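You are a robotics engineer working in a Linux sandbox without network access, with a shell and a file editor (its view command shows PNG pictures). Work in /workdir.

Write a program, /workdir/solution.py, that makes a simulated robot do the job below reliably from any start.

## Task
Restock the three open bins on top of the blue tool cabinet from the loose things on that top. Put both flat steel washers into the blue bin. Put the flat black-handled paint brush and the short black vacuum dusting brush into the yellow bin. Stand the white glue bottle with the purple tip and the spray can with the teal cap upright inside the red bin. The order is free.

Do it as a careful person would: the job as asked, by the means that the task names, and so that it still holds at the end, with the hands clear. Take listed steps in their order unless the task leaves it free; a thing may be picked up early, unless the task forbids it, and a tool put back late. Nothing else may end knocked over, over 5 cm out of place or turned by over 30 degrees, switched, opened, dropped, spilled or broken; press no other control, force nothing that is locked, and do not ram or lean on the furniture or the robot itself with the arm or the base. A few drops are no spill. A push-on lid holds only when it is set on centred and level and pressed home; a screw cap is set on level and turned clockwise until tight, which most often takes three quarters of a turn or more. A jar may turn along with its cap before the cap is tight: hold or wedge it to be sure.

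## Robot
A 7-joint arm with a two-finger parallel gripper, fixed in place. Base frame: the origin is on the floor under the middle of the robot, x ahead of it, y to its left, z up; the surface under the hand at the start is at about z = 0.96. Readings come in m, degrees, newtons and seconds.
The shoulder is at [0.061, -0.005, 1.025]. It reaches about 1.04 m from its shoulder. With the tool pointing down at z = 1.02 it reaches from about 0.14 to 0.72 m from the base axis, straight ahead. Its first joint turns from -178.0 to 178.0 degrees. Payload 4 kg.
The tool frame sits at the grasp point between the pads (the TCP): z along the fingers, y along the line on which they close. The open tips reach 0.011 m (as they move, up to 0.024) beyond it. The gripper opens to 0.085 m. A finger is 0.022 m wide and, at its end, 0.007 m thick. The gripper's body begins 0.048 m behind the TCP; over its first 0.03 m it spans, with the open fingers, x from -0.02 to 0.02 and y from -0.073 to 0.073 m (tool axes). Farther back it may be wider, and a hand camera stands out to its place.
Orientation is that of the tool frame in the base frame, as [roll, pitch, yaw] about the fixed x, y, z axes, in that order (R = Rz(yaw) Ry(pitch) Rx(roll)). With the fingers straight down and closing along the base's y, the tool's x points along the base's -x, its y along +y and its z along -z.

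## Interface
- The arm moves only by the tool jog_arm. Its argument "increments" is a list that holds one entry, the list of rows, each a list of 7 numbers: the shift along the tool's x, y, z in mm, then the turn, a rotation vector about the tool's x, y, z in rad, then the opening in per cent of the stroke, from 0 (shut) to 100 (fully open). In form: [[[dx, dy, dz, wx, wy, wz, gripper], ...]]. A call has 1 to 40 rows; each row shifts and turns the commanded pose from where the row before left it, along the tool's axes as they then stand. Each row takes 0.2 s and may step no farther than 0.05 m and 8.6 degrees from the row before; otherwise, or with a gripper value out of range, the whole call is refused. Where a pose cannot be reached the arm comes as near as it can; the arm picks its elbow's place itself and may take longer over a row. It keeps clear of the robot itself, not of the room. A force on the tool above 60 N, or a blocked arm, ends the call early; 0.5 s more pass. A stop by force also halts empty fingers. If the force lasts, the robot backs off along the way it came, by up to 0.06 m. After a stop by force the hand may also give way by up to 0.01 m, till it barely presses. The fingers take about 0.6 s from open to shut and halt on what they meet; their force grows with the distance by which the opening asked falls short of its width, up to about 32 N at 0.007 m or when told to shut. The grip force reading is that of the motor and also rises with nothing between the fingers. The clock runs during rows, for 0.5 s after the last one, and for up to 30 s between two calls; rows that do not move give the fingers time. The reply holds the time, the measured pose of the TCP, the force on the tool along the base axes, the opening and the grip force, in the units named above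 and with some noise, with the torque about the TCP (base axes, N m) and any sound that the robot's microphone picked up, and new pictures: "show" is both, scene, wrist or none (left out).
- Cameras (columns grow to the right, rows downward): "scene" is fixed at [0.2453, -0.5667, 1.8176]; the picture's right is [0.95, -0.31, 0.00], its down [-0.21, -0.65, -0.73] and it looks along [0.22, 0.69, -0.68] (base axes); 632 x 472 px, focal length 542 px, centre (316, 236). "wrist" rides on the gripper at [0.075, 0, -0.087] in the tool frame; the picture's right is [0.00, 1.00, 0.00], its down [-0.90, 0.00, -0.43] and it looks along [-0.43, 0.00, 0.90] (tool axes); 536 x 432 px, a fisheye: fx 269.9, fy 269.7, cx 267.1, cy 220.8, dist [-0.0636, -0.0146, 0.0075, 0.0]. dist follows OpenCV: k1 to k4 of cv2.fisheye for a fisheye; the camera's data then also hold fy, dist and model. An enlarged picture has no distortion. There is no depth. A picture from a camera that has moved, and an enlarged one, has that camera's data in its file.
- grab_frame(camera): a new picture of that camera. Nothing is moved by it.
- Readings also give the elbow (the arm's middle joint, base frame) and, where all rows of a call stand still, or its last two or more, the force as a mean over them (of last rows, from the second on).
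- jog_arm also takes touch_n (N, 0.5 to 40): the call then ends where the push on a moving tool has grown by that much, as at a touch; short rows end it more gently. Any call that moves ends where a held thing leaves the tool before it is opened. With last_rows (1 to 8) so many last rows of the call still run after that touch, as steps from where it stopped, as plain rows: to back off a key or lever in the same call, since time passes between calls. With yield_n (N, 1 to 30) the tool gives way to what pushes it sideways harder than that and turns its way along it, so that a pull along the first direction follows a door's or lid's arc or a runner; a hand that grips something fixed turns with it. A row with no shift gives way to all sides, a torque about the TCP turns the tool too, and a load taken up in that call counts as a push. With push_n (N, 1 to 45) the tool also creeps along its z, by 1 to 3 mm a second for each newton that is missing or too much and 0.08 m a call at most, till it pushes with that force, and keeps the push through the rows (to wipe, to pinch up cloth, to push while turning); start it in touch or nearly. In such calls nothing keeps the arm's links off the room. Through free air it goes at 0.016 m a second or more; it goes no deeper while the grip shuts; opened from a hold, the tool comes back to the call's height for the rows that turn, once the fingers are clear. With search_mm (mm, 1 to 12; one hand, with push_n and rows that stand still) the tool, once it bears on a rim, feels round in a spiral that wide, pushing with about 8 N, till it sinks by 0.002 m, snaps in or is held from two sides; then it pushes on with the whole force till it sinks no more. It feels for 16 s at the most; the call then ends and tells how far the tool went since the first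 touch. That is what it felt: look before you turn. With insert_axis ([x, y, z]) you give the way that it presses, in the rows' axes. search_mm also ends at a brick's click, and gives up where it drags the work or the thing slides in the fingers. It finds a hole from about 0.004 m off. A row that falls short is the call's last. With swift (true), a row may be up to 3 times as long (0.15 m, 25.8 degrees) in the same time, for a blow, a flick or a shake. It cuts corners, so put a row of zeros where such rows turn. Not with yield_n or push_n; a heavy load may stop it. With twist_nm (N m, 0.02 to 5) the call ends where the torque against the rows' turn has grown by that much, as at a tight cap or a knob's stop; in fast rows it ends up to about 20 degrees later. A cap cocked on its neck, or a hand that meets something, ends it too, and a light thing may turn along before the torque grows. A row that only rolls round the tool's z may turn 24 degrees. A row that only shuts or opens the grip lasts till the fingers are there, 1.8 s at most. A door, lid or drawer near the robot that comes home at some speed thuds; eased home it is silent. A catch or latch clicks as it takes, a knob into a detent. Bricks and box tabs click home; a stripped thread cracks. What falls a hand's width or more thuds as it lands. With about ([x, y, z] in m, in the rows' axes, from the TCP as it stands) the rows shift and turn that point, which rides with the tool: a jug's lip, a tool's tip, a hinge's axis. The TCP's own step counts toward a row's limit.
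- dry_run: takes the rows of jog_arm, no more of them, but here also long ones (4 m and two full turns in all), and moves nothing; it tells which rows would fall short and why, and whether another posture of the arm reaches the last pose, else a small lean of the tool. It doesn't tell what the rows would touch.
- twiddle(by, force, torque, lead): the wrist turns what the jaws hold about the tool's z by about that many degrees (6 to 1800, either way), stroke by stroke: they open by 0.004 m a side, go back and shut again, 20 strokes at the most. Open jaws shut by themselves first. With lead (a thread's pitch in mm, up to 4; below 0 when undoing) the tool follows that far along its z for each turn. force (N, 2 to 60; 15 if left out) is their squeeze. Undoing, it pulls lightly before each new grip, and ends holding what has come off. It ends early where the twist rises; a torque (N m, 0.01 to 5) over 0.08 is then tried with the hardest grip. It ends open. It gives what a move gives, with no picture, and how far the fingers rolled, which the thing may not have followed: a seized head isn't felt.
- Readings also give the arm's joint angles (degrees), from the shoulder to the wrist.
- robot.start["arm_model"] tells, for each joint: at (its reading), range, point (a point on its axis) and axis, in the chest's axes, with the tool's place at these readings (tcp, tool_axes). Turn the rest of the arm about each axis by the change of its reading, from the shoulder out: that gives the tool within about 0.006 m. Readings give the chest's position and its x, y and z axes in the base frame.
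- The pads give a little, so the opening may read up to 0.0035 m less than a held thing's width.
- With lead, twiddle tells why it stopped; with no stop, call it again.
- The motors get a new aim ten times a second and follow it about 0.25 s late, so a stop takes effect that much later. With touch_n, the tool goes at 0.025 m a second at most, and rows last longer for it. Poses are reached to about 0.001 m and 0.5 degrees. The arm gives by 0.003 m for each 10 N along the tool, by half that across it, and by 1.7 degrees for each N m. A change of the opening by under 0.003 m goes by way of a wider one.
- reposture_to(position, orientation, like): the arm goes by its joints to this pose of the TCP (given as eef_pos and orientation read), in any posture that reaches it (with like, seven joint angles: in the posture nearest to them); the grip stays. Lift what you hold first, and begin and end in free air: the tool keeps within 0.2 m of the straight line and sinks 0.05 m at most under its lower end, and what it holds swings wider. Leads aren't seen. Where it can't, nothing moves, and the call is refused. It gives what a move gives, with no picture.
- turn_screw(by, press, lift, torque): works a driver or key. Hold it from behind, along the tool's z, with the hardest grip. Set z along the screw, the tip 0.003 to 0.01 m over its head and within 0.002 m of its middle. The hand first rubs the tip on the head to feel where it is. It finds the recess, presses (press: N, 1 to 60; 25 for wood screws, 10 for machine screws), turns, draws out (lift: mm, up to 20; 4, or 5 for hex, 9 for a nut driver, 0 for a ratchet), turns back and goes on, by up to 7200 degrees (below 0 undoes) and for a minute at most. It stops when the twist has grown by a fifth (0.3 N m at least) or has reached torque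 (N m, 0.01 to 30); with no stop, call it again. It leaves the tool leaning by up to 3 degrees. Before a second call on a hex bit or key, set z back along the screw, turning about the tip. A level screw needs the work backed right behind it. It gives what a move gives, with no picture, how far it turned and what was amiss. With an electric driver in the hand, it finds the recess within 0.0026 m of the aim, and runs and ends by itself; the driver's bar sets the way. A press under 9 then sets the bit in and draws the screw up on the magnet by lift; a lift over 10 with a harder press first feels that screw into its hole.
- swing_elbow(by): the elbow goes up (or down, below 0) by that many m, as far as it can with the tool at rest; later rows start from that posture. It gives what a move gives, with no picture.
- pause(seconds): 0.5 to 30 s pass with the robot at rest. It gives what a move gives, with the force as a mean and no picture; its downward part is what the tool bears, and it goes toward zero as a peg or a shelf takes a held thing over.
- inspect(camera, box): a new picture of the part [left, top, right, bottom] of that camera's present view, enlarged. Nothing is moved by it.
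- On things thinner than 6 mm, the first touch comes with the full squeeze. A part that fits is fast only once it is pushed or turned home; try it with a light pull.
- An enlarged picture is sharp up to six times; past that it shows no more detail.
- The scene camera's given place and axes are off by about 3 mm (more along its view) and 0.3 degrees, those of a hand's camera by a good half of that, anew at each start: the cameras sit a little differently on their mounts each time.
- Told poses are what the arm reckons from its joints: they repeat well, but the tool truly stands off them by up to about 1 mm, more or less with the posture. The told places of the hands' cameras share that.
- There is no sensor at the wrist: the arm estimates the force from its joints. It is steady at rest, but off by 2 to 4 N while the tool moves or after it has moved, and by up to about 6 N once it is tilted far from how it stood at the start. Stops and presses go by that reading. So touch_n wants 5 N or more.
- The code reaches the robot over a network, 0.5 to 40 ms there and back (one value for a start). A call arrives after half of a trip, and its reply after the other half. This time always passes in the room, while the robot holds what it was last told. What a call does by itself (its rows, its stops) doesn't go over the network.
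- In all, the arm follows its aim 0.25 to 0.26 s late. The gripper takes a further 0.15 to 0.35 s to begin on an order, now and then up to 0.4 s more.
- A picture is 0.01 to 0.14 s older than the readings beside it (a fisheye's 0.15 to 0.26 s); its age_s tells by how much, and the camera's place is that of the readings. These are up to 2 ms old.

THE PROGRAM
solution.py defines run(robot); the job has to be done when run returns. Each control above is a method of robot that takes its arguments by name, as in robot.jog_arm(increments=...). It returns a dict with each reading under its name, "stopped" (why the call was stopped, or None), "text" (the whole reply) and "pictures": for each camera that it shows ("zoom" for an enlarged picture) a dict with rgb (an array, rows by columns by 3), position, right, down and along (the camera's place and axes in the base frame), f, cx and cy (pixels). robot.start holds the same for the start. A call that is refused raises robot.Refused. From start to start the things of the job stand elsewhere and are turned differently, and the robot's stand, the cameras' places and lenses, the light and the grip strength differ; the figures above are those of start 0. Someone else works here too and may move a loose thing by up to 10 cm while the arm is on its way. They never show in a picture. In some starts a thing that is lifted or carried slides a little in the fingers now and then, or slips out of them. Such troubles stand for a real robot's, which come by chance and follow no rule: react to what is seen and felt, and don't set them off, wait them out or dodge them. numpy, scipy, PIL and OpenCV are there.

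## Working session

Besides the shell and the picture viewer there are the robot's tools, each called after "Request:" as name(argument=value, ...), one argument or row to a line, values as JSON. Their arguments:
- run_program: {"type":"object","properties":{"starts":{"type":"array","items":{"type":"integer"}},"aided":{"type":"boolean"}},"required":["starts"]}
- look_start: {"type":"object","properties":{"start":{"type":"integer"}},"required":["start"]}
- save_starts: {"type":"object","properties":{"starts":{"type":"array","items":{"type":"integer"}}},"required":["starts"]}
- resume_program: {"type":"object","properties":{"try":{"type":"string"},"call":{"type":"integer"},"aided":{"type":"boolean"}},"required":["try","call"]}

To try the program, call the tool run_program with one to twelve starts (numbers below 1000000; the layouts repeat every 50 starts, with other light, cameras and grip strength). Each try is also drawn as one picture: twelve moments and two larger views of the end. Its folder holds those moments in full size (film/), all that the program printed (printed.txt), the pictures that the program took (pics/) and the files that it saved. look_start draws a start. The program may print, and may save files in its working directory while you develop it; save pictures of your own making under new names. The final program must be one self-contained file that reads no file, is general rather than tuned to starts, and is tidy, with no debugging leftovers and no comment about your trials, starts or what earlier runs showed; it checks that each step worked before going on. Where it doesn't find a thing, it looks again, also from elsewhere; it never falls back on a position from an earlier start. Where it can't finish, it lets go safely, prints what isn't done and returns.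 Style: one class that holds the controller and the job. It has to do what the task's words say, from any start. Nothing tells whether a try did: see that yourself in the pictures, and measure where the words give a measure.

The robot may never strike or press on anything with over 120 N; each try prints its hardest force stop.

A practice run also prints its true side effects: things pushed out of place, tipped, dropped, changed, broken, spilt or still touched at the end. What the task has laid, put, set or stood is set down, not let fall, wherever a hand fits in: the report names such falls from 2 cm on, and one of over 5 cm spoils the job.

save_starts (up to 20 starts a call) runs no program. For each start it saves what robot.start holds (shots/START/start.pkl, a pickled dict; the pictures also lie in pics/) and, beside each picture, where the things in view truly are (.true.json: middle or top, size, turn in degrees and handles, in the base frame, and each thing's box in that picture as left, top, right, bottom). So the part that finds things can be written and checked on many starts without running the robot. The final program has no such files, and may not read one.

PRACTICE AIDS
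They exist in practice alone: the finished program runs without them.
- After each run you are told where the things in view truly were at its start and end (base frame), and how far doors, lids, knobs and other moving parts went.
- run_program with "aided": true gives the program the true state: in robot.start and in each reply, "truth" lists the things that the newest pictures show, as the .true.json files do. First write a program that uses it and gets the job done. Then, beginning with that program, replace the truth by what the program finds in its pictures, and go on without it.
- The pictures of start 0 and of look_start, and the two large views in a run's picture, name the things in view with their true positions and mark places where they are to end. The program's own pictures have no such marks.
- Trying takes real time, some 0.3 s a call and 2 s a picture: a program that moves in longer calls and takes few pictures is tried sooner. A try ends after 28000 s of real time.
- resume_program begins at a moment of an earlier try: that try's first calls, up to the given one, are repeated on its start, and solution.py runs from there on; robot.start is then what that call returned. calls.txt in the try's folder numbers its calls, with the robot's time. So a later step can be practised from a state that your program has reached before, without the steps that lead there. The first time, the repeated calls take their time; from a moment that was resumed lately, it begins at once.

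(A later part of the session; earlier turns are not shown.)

Request:
run_program(
  starts=[2060,2061,2062,2063,2064,2065,2066,2067,2068,2069,2070,2071],
)

```text
start 2060: the program ran to its end; ended at 524 s after 325 calls; force stops 0; side effects: none; picture: runs/074_start2060/film.png
truly, at the start (base frame, m): washer middle [0.413, 0.052, 0.961], turned 107.0 degrees; parts bin middle [0.707, 0.03, 1.022], turned -90.0 degrees; washer middle [0.45, -0.153, 0.961], turned -118.0 degrees; black-handled paint brush middle [0.581, 0.15, 0.966], turned -90.0 degrees; parts bin middle [0.707, 0.25, 1.022], turned -90.0 degrees; black dusting brush attachment middle [0.508, 0.252, 0.979], turned -87.0 degrees; glue bottle middle [0.456, -0.063, 1.047], turned 148.0 degrees; parts bin top [0.676, -0.178, 0.964], turned -96.0 degrees; contact cleaner can middle [0.49, -0.254, 1.041], turned 62.0 degrees; lid middle [0.49, -0.254, 1.113], turned 62.0 degrees
truly, at the end (base frame, m): washer middle [0.667, 0.061, 0.965], turned 47.0 degrees; parts bin middle [0.707, 0.03, 1.022], turned -90.0 degrees; washer middle [0.735, -0.004, 0.965], turned 168.0 degrees; black-handled paint brush middle [0.704, 0.248, 0.97], turned -89.0 degrees; parts bin middle [0.707, 0.25, 1.022], turned -90.0 degrees; black dusting brush attachment middle [0.692, 0.269, 0.994], turned -49.0 degrees; glue bottle middle [0.621, -0.159, 1.051], turned 131.0 degrees; parts bin top [0.676, -0.178, 0.964], turned -96.0 degrees; contact cleaner can middle [0.724, -0.185, 1.045], turned 100.0 degrees; lid middle [0.724, -0.185, 1.117], turned 100.0 degrees; parts bin middle [0.676, -0.178, 1.022], turned -96.0 degrees; toothbrush middle [0.705, 0.208, 0.972], turned 0.0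 degrees; top tool cabinet drawer middle [0.508, 0.03, 0.841], slid to 0.0 (shut 0.0, open 0.375)
truly, parts that move: top tool cabinet drawer slides from 0 (shut) to 375 (open) mm: 0 at the start, 0 to 0 on the way, 0 at the end; second tool cabinet drawer slides from 0 (shut) to 375 (open) mm: 0 at the start, 0 to 0 on the way, 0 at the end; third tool cabinet drawer slides from 0 (shut) to 375 (open) mm: 0 at the start, 0 to 0 on the way, 0 at the end
Looking again: the washer slipped out of the fingers.
Looking again: the washer slipped out of the fingers.

start 2061: the program ran to its end; ended at 387 s after 219 calls; force stops 0; side effects: none; picture: runs/074_start2061/film.png
truly, at the start (base frame, m): washer middle [0.547, 0.251, 0.961], turned 37.0 degrees; parts bin middle [0.707, 0.08, 1.022], turned -90.0 degrees; washer middle [0.468, 0.15, 0.961], turned 21.0 degrees; black-handled paint brush middle [0.581, 0.2, 0.966], turned -90.0 degrees; parts bin middle [0.707, 0.3, 1.022], turned -90.0 degrees; black dusting brush attachment middle [0.508, 0.302, 0.979], turned -87.0 degrees; glue bottle middle [0.429, 0.049, 1.047], turned 35.0 degrees; parts bin top [0.657, -0.158, 0.964], turned 85.0 degrees; contact cleaner can middle [0.432, -0.218, 1.041], turned 112.0 degrees; lid middle [0.432, -0.218, 1.113], turned 112.0 degrees; parts bin middle [0.657, -0.158, 1.022], turned 85.0 degrees
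truly, at the end (base frame, m): washer middle [0.736, 0.077, 0.965], turned -15.0 degrees; parts bin middle [0.707, 0.08, 1.022], turned -90.0 degrees; washer middle [0.651, 0.09, 0.965], turned 107.0 degrees; black-handled paint brush middle [0.705, 0.297, 0.97], turned -89.0 degrees; parts bin middle [0.707, 0.298, 1.022], turned -90.0 degrees; black dusting brush attachment middle [0.689, 0.317, 0.994], turned -50.0 degrees; glue bottle middle [0.61, -0.139, 1.051], turned 40.0 degrees; contact cleaner can middle [0.703, -0.162, 1.045], turned 119.0 degrees; lid middle [0.703, -0.162, 1.117], turned 119.0 degrees; parts bin middle [0.657, -0.158, 1.022], turned 85.0 degrees; top tool cabinet drawer middle [0.508, 0.08, 0.841], slid to 0.0 (shut 0.0, open 0.375); toothbrush middle [0.705, 0.256, 0.972], turned 0.0 degrees
truly, parts that move: top tool cabinet drawer slides from 0 (shut) to 375 (open) mm: 0 at the start, 0 to 0 on the way, 0 at the end; second tool cabinet drawer slides from 0 (shut) to 375 (open) mm: 0 at the start, 0 to 0 on the way, 0 at the end; third tool cabinet drawer slides from 0 (shut) to 375 (open) mm: 0 at the start, 0 to 0 on the way, 0 at the end

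start 2062: the program ran to its end; ended at 614 s after 412 calls; force stops 0; side effects: none; picture: runs/074_start2062/film.png
truly, at the start (base frame, m): washer middle [0.54, -0.038, 0.961], turned -173.0 degrees; parts bin middle [0.707, 0.08, 1.022], turned -90.0 degrees; washer middle [0.435, 0.167, 0.961], turned 160.0 degrees; black-handled paint brush middle [0.535, 0.145, 0.966], turned 174.0 degrees; parts bin middle [0.707, 0.3, 1.022], turned -90.0 degrees; black dusting brush attachment middle [0.508, 0.302, 0.979], turned -87.0 degrees; glue bottle middle [0.438, -0.061, 1.047], turned -87.0 degrees; parts bin top [0.707, -0.14, 0.964], turned -90.0 degrees; contact cleaner can middle [0.463, -0.205, 1.041], turned 87.0 degrees; lid middle [0.463, -0.205, 1.113], turned 87.0 degrees; parts bin middle [0.707, -0.14, 1.022], turned -90.0 degrees
truly, at the end (base frame, m): washer middle [0.668, 0.083, 0.965], turned -69.0 degrees; parts bin middle [0.707, 0.08, 1.022], turned -90.0 degrees; washer middle [0.734, 0.052, 0.965], turned 60.0 degrees; black-handled paint brush middle [0.706, 0.331, 0.97], turned -103.0 degrees; parts bin middle [0.707, 0.3, 1.022], turned -90.0 degrees; black dusting brush attachment middle [0.674, 0.298, 0.984], turned -49.0 degrees; glue bottle middle [0.654, -0.123, 1.051], turned -33.0 degrees; contact cleaner can middle [0.753, -0.134, 1.045], turned 99.0 degrees; lid middle [0.753, -0.134, 1.117], turned 99.0 degrees; top tool cabinet drawer middle [0.508, 0.08, 0.841], slid to 0.0 (shut 0.0, open 0.375); toothbrush middle [0.705, 0.258, 0.972], turned 0.0 degrees; parts bin middle [0.707, -0.14, 1.022], turned -90.0 degrees
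truly, parts that move: top tool cabinet drawer slides from 0 (shut) to 375 (open) mm: 0 at the start, 0 to 0 on the way, 0 at the end
Looking again: the paint brush slipped out of the fingers.
Looking again: the hand has no room for the paint brush.
Looking again: the grip on the washer failed.
Looking again: the washer slipped out of the fingers.
Looking again: the washer slipped out of the fingers.

start 2063: the program ran to its end; ended at 554 s after 357 calls; force stops 0; side effects: none; picture: runs/074_start2063/film.png
truly, at the start (base frame, m): washer middle [0.549, -0.114, 0.961], turned 112.0 degrees; parts bin middle [0.7, 0.007, 1.022], turned 87.0 degrees; washer middle [0.452, -0.097, 0.961], turned -120.0 degrees; black-handled paint brush middle [0.479, 0.002, 0.966], turned -49.0 degrees; parts bin middle [0.707, 0.2, 1.022], turned -90.0 degrees; black dusting brush attachment middle [0.508, 0.202, 0.979], turned -87.0 degrees; glue bottle middle [0.493, -0.158, 1.047], turned 69.0 degrees; contact cleaner can middle [0.431, -0.295, 1.041], turned -49.0 degrees; lid middle [0.431, -0.295, 1.113], turned -49.0 degrees
truly, at the end (base frame, m): washer middle [0.667, 0.014, 0.965], turned -132.0 degrees; parts bin middle [0.7, 0.007, 1.022], turned 87.0 degrees; washer middle [0.729, -0.008, 0.965], turned 171.0 degrees; black-handled paint brush middle [0.686, 0.21, 0.97], turned -68.0 degrees; parts bin middle [0.707, 0.2, 1.022], turned -90.0 degrees; black dusting brush attachment middle [0.752, 0.206, 0.992], turned -65.0 degrees; glue bottle middle [0.613, -0.213, 1.051], turned 90.0 degrees; contact cleaner can middle [0.714, -0.215, 1.045], turned -24.0 degrees; lid middle [0.714, -0.215, 1.117], turned -24.0 degrees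; parts bin middle [0.663, -0.224, 1.022], turned 95.0 degrees; toothbrush middle [0.705, 0.158, 0.972], turned 0.0 degrees; top tool cabinet drawer middle [0.508, -0.02, 0.841], slid to 0.0 (shut 0.0, open 0.375)
truly, parts that move: top tool cabinet drawer slides from 0 (shut) to 375 (open) mm: 0 at the start, 0 to 0 on the way, 0 at the end; second tool cabinet drawer slides from 0 (shut) to 375 (open) mm: 0 at the start, 0 to 0 on the way, 0 at the end; third tool cabinet drawer slides from 0 (shut) to 375 (open) mm: 0 at the start, 0 to 0 on the way, 0 at the end
Looking again: the washer slipped out of the fingers.
Looking again: the washer slipped out of the fingers.
Looking again: the washer slipped out of the fingers.
Looking again: the arm did not get where it was sent.

start 2064: the program ran to its end; ended at 553 s after 345 calls; force stops 0; side effects: none; picture: runs/074_start2064/film.png
truly, at the start (base frame, m): washer middle [0.405, 0.1, 0.961], turned -92.0 degrees; parts bin middle [0.657, 0.03, 1.022], turned -90.0 degrees; washer middle [0.42, 0.045, 0.961], turned 92.0 degrees; black-handled paint brush middle [0.498, 0.042, 0.966], turned -178.0 degrees; parts bin middle [0.657, 0.25, 1.022], turned -90.0 degrees; black dusting brush attachment middle [0.458, 0.252, 0.979], turned -87.0 degrees; glue bottle middle [0.484, -0.115, 1.047], turned -12.0 degrees; parts bin top [0.657, -0.19, 0.964], turned -90.0 degrees; contact cleaner can middle [0.447, -0.251, 1.041], turned -13.0 degrees; lid middle [0.447, -0.251, 1.113], turned -13.0 degrees; parts bin middle [0.657, -0.19, 1.022], turned -90.0 degrees
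truly, at the end (base frame, m): washer middle [0.689, 0.014, 0.965], turned 117.0 degrees; parts bin middle [0.657, 0.03, 1.022], turned -90.0 degrees; washer middle [0.604, 0.029, 0.965], turned 140.0 degrees; black-handled paint brush middle [0.639, 0.259, 0.97], turned -68.0 degrees; parts bin middle [0.657, 0.25, 1.022], turned -90.0 degrees; black dusting brush attachment middle [0.611, 0.268, 0.987], turned -71.0 degrees; glue bottle middle [0.6, -0.177, 1.051], turned 45.0 degrees; parts bin top [0.657, -0.19, 0.964], turned -90.0 degrees; contact cleaner can middle [0.703, -0.193, 1.045], turned -29.0 degrees; lid middle [0.703, -0.193, 1.117], turned -29.0 degrees; top tool cabinet drawer middle [0.458, 0.03, 0.841], slid to 0.0 (shut 0.0, open 0.375); parts bin middle [0.657, -0.19, 1.022], turned -90.0 degrees
truly, parts that move: top tool cabinet drawer slides from 0 (shut) to 375 (open) mm: 0 at the start, 0 to 0 on the way, 0 at the end; second tool cabinet drawer slides from 0 (shut) to 375 (open) mm: 0 at the start, 0 to 0 on the way, 0 at the end; third tool cabinet drawer slides from 0 (shut) to 375 (open) mm: 0 at the start, 0 to 0 on the way, 0 at the end
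Looking again: the washer slipped out of the fingers.
Looking again: the washer slipped out of the fingers.

start 2065: the program ran to its end; ended at 571 s after 305 calls; force stops 0; side effects: none; picture: runs/074_start2065/film.png
truly, at the start (base frame, m): washer middle [0.474, 0.038, 0.961], turned -23.0 degrees; parts bin middle [0.741, 0.029, 1.022], turned 4.0 degrees; washer middle [0.621, -0.083, 0.961], turned 14.0 degrees; black-handled paint brush middle [0.592, 0.036, 0.966], turned 180.0 degrees; parts bin middle [0.757, 0.25, 1.022], turned -90.0 degrees; black dusting brush attachment middle [0.558, 0.252, 0.979], turned -87.0 degrees; glue bottle middle [0.57, -0.126, 1.047], turned 174.0 degrees; contact cleaner can middle [0.568, -0.215, 1.041], turned -122.0 degrees; lid middle [0.568, -0.215, 1.113], turned -122.0 degrees
truly, at the end (base frame, m): washer middle [0.792, 0.002, 0.965], turned 18.0 degrees; parts bin middle [0.742, 0.029, 1.022], turned 4.0 degrees; washer middle [0.786, 0.064, 0.965], turned 81.0 degrees; black-handled paint brush middle [0.744, 0.25, 0.97], turned -90.0 degrees; parts bin middle [0.757, 0.25, 1.022], turned -90.0 degrees; black dusting brush attachment middle [0.727, 0.27, 0.993], turned -55.0 degrees; glue bottle middle [0.7, -0.174, 1.051], turned 138.0 degrees; parts bin top [0.757, -0.19, 0.964], turned -90.0 degrees; contact cleaner can middle [0.799, -0.185, 1.045], turned -162.0 degrees; lid middle [0.799, -0.185, 1.117], turned -162.0 degrees; toothbrush middle [0.755, 0.208, 0.972], turned 0.0 degrees; top tool cabinet drawer middle [0.558, 0.03, 0.841], slid to 0.0 (shut 0.0, open 0.375); parts bin middle [0.757, -0.19, 1.022], turned -90.0 degrees
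truly, parts that move: top tool cabinet drawer slides from 0 (shut) to 375 (open) mm: 0 at the start, 0 to 0 on the way, 0 at the end; second tool cabinet drawer slides from 0 (shut) to 375 (open) mm: 0 at the start, 0 to 0 on the way, 0 at the end; third tool cabinet drawer slides from 0 (shut) to 375 (open) mm: 0 at the start, 0 to 0 on the way, 0 at the end
Looking again: the glue bottle slipped out of the fingers.

start 2066: the program ran to its end; ended at 356 s after 202 calls; force stops 0; side effects: none; picture: runs/074_start2066/film.png
truly, at the start (base frame, m): washer middle [0.39, 0.111, 0.961], turned -123.0 degrees; parts bin middle [0.657, 0.08, 1.022], turned -90.0 degrees; washer middle [0.383, 0.238, 0.961], turned -70.0 degrees; black-handled paint brush middle [0.471, 0.169, 0.966], turned 173.0 degrees; parts bin middle [0.657, 0.3, 1.022], turned -90.0 degrees; black dusting brush attachment middle [0.458, 0.302, 0.979], turned -87.0 degrees; glue bottle middle [0.425, -0.034, 1.047], turned 12.0 degrees; parts bin top [0.627, -0.138, 0.964], turned 84.0 degrees; contact cleaner can middle [0.396, -0.194, 1.041], turned -21.0 degrees; lid middle [0.396, -0.194, 1.113], turned -21.0 degrees; toothbrush middle [0.655, 0.258, 0.972], turned 0.0 degrees
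truly, at the end (base frame, m): washer middle [0.621, 0.09, 0.965], turned -52.0 degrees; parts bin middle [0.657, 0.08, 1.022], turned -90.0 degrees; washer middle [0.683, 0.077, 0.965], turned -110.0 degrees; black-handled paint brush middle [0.651, 0.321, 0.97], turned -108.0 degrees; parts bin middle [0.657, 0.3, 1.022], turned -90.0 degrees; black dusting brush attachment middle [0.667, 0.301, 0.994], turned -49.0 degrees; glue bottle middle [0.579, -0.119, 1.051], turned 38.0 degrees; parts bin top [0.627, -0.138, 0.964], turned 84.0 degrees; contact cleaner can middle [0.676, -0.15, 1.045], turned -35.0 degrees; lid middle [0.676, -0.15, 1.117], turned -35.0 degrees; parts bin middle [0.627, -0.138, 1.022], turned 84.0 degrees; top tool cabinet drawer middle [0.458, 0.08, 0.841], slid to 0.0 (shut 0.0, open 0.375)
truly, parts that move: top tool cabinet drawer slides from 0 (shut) to 375 (open) mm: 0 at the start, 0 to 0 on the way, 0 at the end; second tool cabinet drawer slides from 0 (shut) to 375 (open) mm: 0 at the start, 0 to 0 on the way, 0 at the end; third tool cabinet drawer slides from 0 (shut) to 375 (open) mm: 0 at the start, 0 to 0 on the way, 0 at the end

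start 2067: the program ran to its end; ended at 387 s after 213 calls; force stops 0; side effects: none; picture: runs/074_start2067/film.png
truly, at the start (base frame, m): washer middle [0.446, -0.037, 0.961], turned -160.0 degrees; parts bin middle [0.707, 0.08, 1.022], turned -90.0 degrees; washer middle [0.432, -0.097, 0.961], turned -124.0 degrees; black-handled paint brush middle [0.422, 0.171, 0.966], turned -174.0 degrees; parts bin middle [0.707, 0.3, 1.022], turned -90.0 degrees; black dusting brush attachment middle [0.508, 0.302, 0.979], turned -87.0 degrees; glue bottle middle [0.541, 0.091, 1.047], turned 77.0 degrees; contact cleaner can middle [0.437, -0.208, 1.041], turned 59.0 degrees; lid middle [0.437, -0.208, 1.113], turned 59.0 degrees; parts bin middle [0.672, -0.123, 1.022], turned 105.0 degrees
truly, at the end (base frame, m): washer middle [0.663, 0.082, 0.965], turned -126.0 degrees; parts bin middle [0.707, 0.08, 1.022], turned -90.0 degrees; washer middle [0.734, 0.068, 0.965], turned -7.0 degrees; black-handled paint brush middle [0.702, 0.315, 0.97], turned -109.0 degrees; parts bin middle [0.706, 0.299, 1.022], turned -90.0 degrees; black dusting brush attachment middle [0.751, 0.322, 0.994], turned -67.0 degrees; glue bottle middle [0.622, -0.121, 1.051], turned 78.0 degrees; parts bin top [0.672, -0.123, 0.964], turned 105.0 degrees; contact cleaner can middle [0.714, -0.109, 1.045], turned 33.0 degrees; lid middle [0.714, -0.109, 1.117], turned 33.0 degrees; parts bin middle [0.672, -0.123, 1.022], turned 105.0 degrees; top tool cabinet drawer middle [0.508, 0.08, 0.841], slid to 0.0 (shut 0.0, open 0.375); toothbrush middle [0.704, 0.257, 0.972], turned 0.0 degrees
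truly, parts that move: top tool cabinet drawer slides from 0 (shut) to 375 (open) mm: 0 at the start, 0 to 0 on the way, 0 at the end; second tool cabinet drawer slides from 0 (shut) to 375 (open) mm: 0 at the start, 0 to 0 on the way, 0 at the end

start 2068: the program ran to its end; ended at 490 s after 301 calls; force stops 0; side effects: none; picture: runs/074_start2068/film.png
truly, at the start (base frame, m): washer middle [0.472, 0.126, 0.961], turned -127.0 degrees; parts bin middle [0.707, 0.03, 1.022], turned -90.0 degrees; washer middle [0.436, 0.088, 0.961], turned 128.0 degrees; black-handled paint brush middle [0.541, 0.091, 0.966], turned -175.0 degrees; parts bin middle [0.707, 0.25, 1.022], turned -90.0 degrees; black dusting brush attachment middle [0.508, 0.252, 0.979], turned -87.0 degrees; glue bottle middle [0.424, -0.021, 1.047], turned 111.0 degrees; contact cleaner can middle [0.464, -0.259, 1.041], turned 56.0 degrees; lid middle [0.464, -0.259, 1.113], turned 56.0 degrees; parts bin middle [0.665, -0.165, 1.022], turned 88.0 degrees
truly, at the end (base frame, m): washer middle [0.648, 0.032, 0.965], turned -10.0 degrees; parts bin middle [0.707, 0.03, 1.022], turned -90.0 degrees; washer middle [0.741, 0.042, 0.965], turned 16.0 degrees; black-handled paint brush middle [0.702, 0.25, 0.97], turned -90.0 degrees; parts bin middle [0.708, 0.254, 1.022], turned -90.0 degrees; black dusting brush attachment middle [0.689, 0.269, 0.993], turned -52.0 degrees; glue bottle middle [0.616, -0.149, 1.051], turned 36.0 degrees; contact cleaner can middle [0.72, -0.17, 1.045], turned 73.0 degrees; lid middle [0.72, -0.17, 1.117], turned 73.0 degrees; parts bin middle [0.665, -0.165, 1.022], turned 88.0 degrees; top tool cabinet drawer middle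 [0.508, 0.03, 0.841], slid to 0.0 (shut 0.0, open 0.375); toothbrush middle [0.706, 0.212, 0.972], turned 0.0 degrees
truly, parts that move: top tool cabinet drawer slides from 0 (shut) to 375 (open) mm: 0 at the start, 0 to 0 on the way, 0 at the end; second tool cabinet drawer slides from 0 (shut) to 375 (open) mm: 0 at the start, 0 to 0 on the way, 0 at the end; third tool cabinet drawer slides from 0 (shut) to 375 (open) mm: 0 at the start, 0 to 0 on the way, 0 at the end
Looking again: the paint brush slipped out of the fingers.
Looking again: the washer slipped out of the fingers.
Looking again: the arm did not get where it was sent.

start 2069: the program ran to its end; ended at 415 s after 224 calls; force stops 0; side effects: none; picture: runs/074_start2069/film.png
truly, at the start (base frame, m): washer middle [0.562, -0.036, 0.961], turned -125.0 degrees; parts bin middle [0.657, 0.08, 1.022], turned -90.0 degrees; washer middle [0.452, 0.148, 0.961], turned -131.0 degrees; black-handled paint brush middle [0.531, 0.2, 0.966], turned -90.0 degrees; parts bin middle [0.657, 0.3, 1.022], turned -90.0 degrees; black dusting brush attachment middle [0.458, 0.302, 0.979], turned -87.0 degrees; glue bottle middle [0.459, -0.053, 1.047], turned -125.0 degrees; parts bin top [0.657, -0.14, 0.964], turned -90.0 degrees; contact cleaner can middle [0.481, -0.164, 1.041], turned -153.0 degrees; lid middle [0.481, -0.164, 1.113], turned -153.0 degrees; parts bin middle [0.657, -0.14, 1.022], turned -90.0 degrees
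truly, at the end (base frame, m): washer middle [0.606, 0.083, 0.965], turned -78.0 degrees; parts bin middle [0.657, 0.08, 1.022], turned -90.0 degrees; washer middle [0.681, 0.088, 0.965], turned 113.0 degrees; black-handled paint brush middle [0.648, 0.3, 0.97], turned -90.0 degrees; parts bin middle [0.657, 0.3, 1.022], turned -90.0 degrees; black dusting brush attachment middle [0.64, 0.32, 0.993], turned -57.0 degrees; glue bottle middle [0.599, -0.124, 1.051], turned -178.0 degrees; contact cleaner can middle [0.703, -0.136, 1.045], turned -167.0 degrees; lid middle [0.703, -0.136, 1.117], turned -167.0 degrees; top tool cabinet drawer middle [0.458, 0.08, 0.841], slid to 0.0 (shut 0.0, open 0.375); toothbrush middle [0.655, 0.258, 0.972], turned 0.0 degrees; parts bin middle [0.657, -0.14, 1.022], turned -90.0 degrees
truly, parts that move: top tool cabinet drawer slides from 0 (shut) to 375 (open) mm: 0 at the start, 0 to 0 on the way, 0 at the end; second tool cabinet drawer slides from 0 (shut) to 375 (open) mm: 0 at the start, 0 to 0 on the way, 0 at the end; third tool cabinet drawer slides from 0 (shut) to 375 (open) mm: 0 at the start, 0 to 0 on the way, 0 at the end

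start 2070: the program ran to its end; ended at 376 s after 214 calls; force stops 0; side effects: none; picture: runs/074_start2070/film.png
truly, at the start (base frame, m): washer middle [0.545, 0.012, 0.961], turned -40.0 degrees; parts bin middle [0.707, 0.03, 1.022], turned -90.0 degrees; washer middle [0.424, -0.087, 0.961], turned 84.0 degrees; black-handled paint brush middle [0.581, 0.15, 0.966], turned -90.0 degrees; parts bin middle [0.707, 0.25, 1.022], turned -90.0 degrees; black dusting brush attachment middle [0.508, 0.252, 0.979], turned -87.0 degrees; glue bottle middle [0.436, 0.086, 1.047], turned -115.0 degrees; contact cleaner can middle [0.486, -0.047, 1.041], turned 170.0 degrees; lid middle [0.486, -0.047, 1.113], turned 170.0 degrees; parts bin middle [0.698, -0.158, 1.022], turned 80.0 degrees
truly, at the end (base frame, m): washer middle [0.651, 0.031, 0.965], turned -11.0 degrees; parts bin middle [0.705, 0.032, 1.022], turned -90.0 degrees; washer middle [0.733, 0.039, 0.965], turned 116.0 degrees; black-handled paint brush middle [0.704, 0.248, 0.97], turned -90.0 degrees; parts bin middle [0.707, 0.25, 1.022], turned -90.0 degrees; black dusting brush attachment middle [0.739, 0.249, 0.993], turned -55.0 degrees; glue bottle middle [0.648, -0.137, 1.051], turned -93.0 degrees; contact cleaner can middle [0.748, -0.167, 1.045], turned 142.0 degrees; lid middle [0.748, -0.167, 1.117], turned 142.0 degrees; parts bin middle [0.698, -0.158, 1.022], turned 80.0 degrees; toothbrush middle [0.705, 0.208, 0.972], turned 0.0 degrees; top tool cabinet drawer middle [0.508, 0.03, 0.841], slid to 0.0 (shut 0.0, open 0.375)
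truly, parts that move: top tool cabinet drawer slides from 0 (shut) to 375 (open) mm: 0 at the start, 0 to 0 on the way, 0 at the end; second tool cabinet drawer slides from 0 (shut) to 375 (open) mm: 0 at the start, 0 to 0 on the way, 0 at the end; third tool cabinet drawer slides from 0 (shut) to 375 (open) mm: 0 at the start, 0 to 0 on the way, 0 at the end

start 2071: the program ran to its end; ended at 636 s after 333 calls; force stops 0; side effects: none; picture: runs/074_start2071/film.png
truly, at the start (base frame, m): washer middle [0.491, 0.168, 0.961], turned 51.0 degrees; parts bin middle [0.644, 0.007, 1.022], turned -95.0 degrees; washer middle [0.548, -0.165, 0.961], turned 53.0 degrees; black-handled paint brush middle [0.685, 0.129, 0.966], turned -89.0 degrees; parts bin middle [0.707, 0.25, 1.022], turned -90.0 degrees; black dusting brush attachment middle [0.508, 0.252, 0.979], turned -87.0 degrees; glue bottle middle [0.438, 0.052, 1.047], turned 83.0 degrees; contact cleaner can middle [0.488, -0.239, 1.041], turned -179.0 degrees
truly, at the end (base frame, m): washer middle [0.674, 0.038, 0.965], turned -147.0 degrees; parts bin middle [0.645, 0.008, 1.022], turned -95.0 degrees; washer middle [0.645, -0.014, 0.965], turned 3.0 degrees; black-handled paint brush middle [0.688, 0.249, 0.97], turned -90.0 degrees; parts bin middle [0.707, 0.25, 1.022], turned -90.0 degrees; black dusting brush attachment middle [0.683, 0.269, 0.994], turned -53.0 degrees; glue bottle middle [0.655, -0.193, 1.051], turned 107.0 degrees; parts bin top [0.703, -0.19, 0.964], turned -88.0 degrees; contact cleaner can middle [0.749, -0.188, 1.045], turned 173.0 degrees; lid middle [0.749, -0.188, 1.117], turned 173.0 degrees; top tool cabinet drawer middle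 [0.508, 0.03, 0.841], slid to 0.0 (shut 0.0, open 0.375); toothbrush middle [0.705, 0.208, 0.972], turned 0.0 degrees; parts bin middle [0.703, -0.19, 1.022], turned -88.0 degrees
truly, parts that move: top tool cabinet drawer slides from 0 (shut) to 375 (open) mm: 0 at the start, 0 to 0 on the way, 0 at the end; second tool cabinet drawer slides from 0 (shut) to 375 (open) mm: 0 at the start, 0 to 0 on the way, 0 at the end; third tool cabinet drawer slides from 0 (shut) to 375 (open) mm: 0 at the start, 0 to 0 on the way, 0 at the end
Looking again: the spray can slid in the fingers.
Looking again: the glue bottle slipped out of the fingers.
```

```bash
cd /workdir && ls runs/074_start2060 runs/074_start2060/film && ls dev && for d in runs/074_*; do echo "== $d"; cat $d/printed.txt; done
```

```text
runs/074_start2060:
calls.txt
film
film.png
pics
printed.txt
solution.py

runs/074_start2060/film:
00_0s.png
01_59s.png
02_103s.png
03_166s.png
04_274s.png
05_327s.png
06_375s.png
07_411s.png
08_433s.png
09_473s.png
10_486s.png
11_524s.png
an.py
an5.py
audit.py
avg.py
base.py
binviews.pkl
build.sh
carries.pkl
carry.npy
cast.py
core.py
cur.py
draw.py
ed.py
el.py
ends0.pkl
ends054.png
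ends065.png
ends1.pkl
ends3_0.pkl
ends3_1.pkl
ends5_0.pkl
ends5_1.pkl
ev.py
exp.py
extreme.py
fake.py
feat.py
final.sh
final_v1.py
final_v2.py
final_v3.py
final_v4.py
final_v5.py
final_v6.py
firsts0.pkl
firsts1.pkl
lastzoom.py
lay.pkl
lean.py
lean3.pkl
lib.py
looks
ls.py
ls2.py
m.py
m_scene_0.png
m_scene_18.png
m_scene_27.png
m_scene_36.png
m_scene_45.png
m_scene_9.png
m_wrist_0.png
m_wrist_18.png
m_wrist_27.png
m_wrist_36.png
m_wrist_45.png
m_wrist_9.png
mkbin.py
mklay.py
mklooks.py
mksag.py
mont.py
nudge.py
o2.py
o3.py
ortho.py
ov.py
probe.py
probe2.py
replay.py
sag.pkl
sb.py
showc.py
src_v3
src_v4
src_v5
src_v6
t1.py
t2.py
t2053.py
t2053b.py
tail_can.py
tail_carry.py
tail_drag.py
tail_fall.py
tail_gap.py
tail_inbin.py
tail_lean.py
tail_log.py
tail_prop.py
tail_resume.py
tail_shove.py
tail_truth.py
tail_wash.py
tbin.py
tbr.py
tbr2.py
tbr3.py
tcarry.py
tcarry2.py
tcarry3.py
tends.py
tends2.py
tends3.py
tends4.py
tends5.py
tf.py
tgap.py
tinbin.py
tlean.py
tlean2.py
tlean3.py
tplan.py
tplan2.py
tr.py
traise.py
tround.py
tround2.py
tsag.py
twb.py
v.png
w2053.pkl
wa.py
wb.py
wg.py
wims.pkl
wstat.py
zs.py
== runs/074_start2060
Looking again: the washer slipped out of the fingers.
Looking again: the washer slipped out of the fingers.
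== runs/074_start2061
== runs/074_start2062
Looking again: the paint brush slipped out of the fingers.
Looking again: the hand has no room for the paint brush.
Looking again: the grip on the washer failed.
Looking again: the washer slipped out of the fingers.
Looking again: the washer slipped out of the fingers.
== runs/074_start2063
Looking again: the washer slipped out of the fingers.
Looking again: the washer slipped out of the fingers.
Looking again: the washer slipped out of the fingers.
Looking again: the arm did not get where it was sent.
== runs/074_start2064
Looking again: the washer slipped out of the fingers.
Looking again: the washer slipped out of the fingers.
== runs/074_start2065
Looking again: the glue bottle slipped out of the fingers.
== runs/074_start2066
== runs/074_start2067
== runs/074_start2068
Looking again: the paint brush slipped out of the fingers.
Looking again: the washer slipped out of the fingers.
Looking again: the arm did not get where it was sent.
== runs/074_start2069
== runs/074_start2070
== runs/074_start2071
Looking again: the spray can slid in the fingers.
Looking again: the glue bottle slipped out of the fingers.
```

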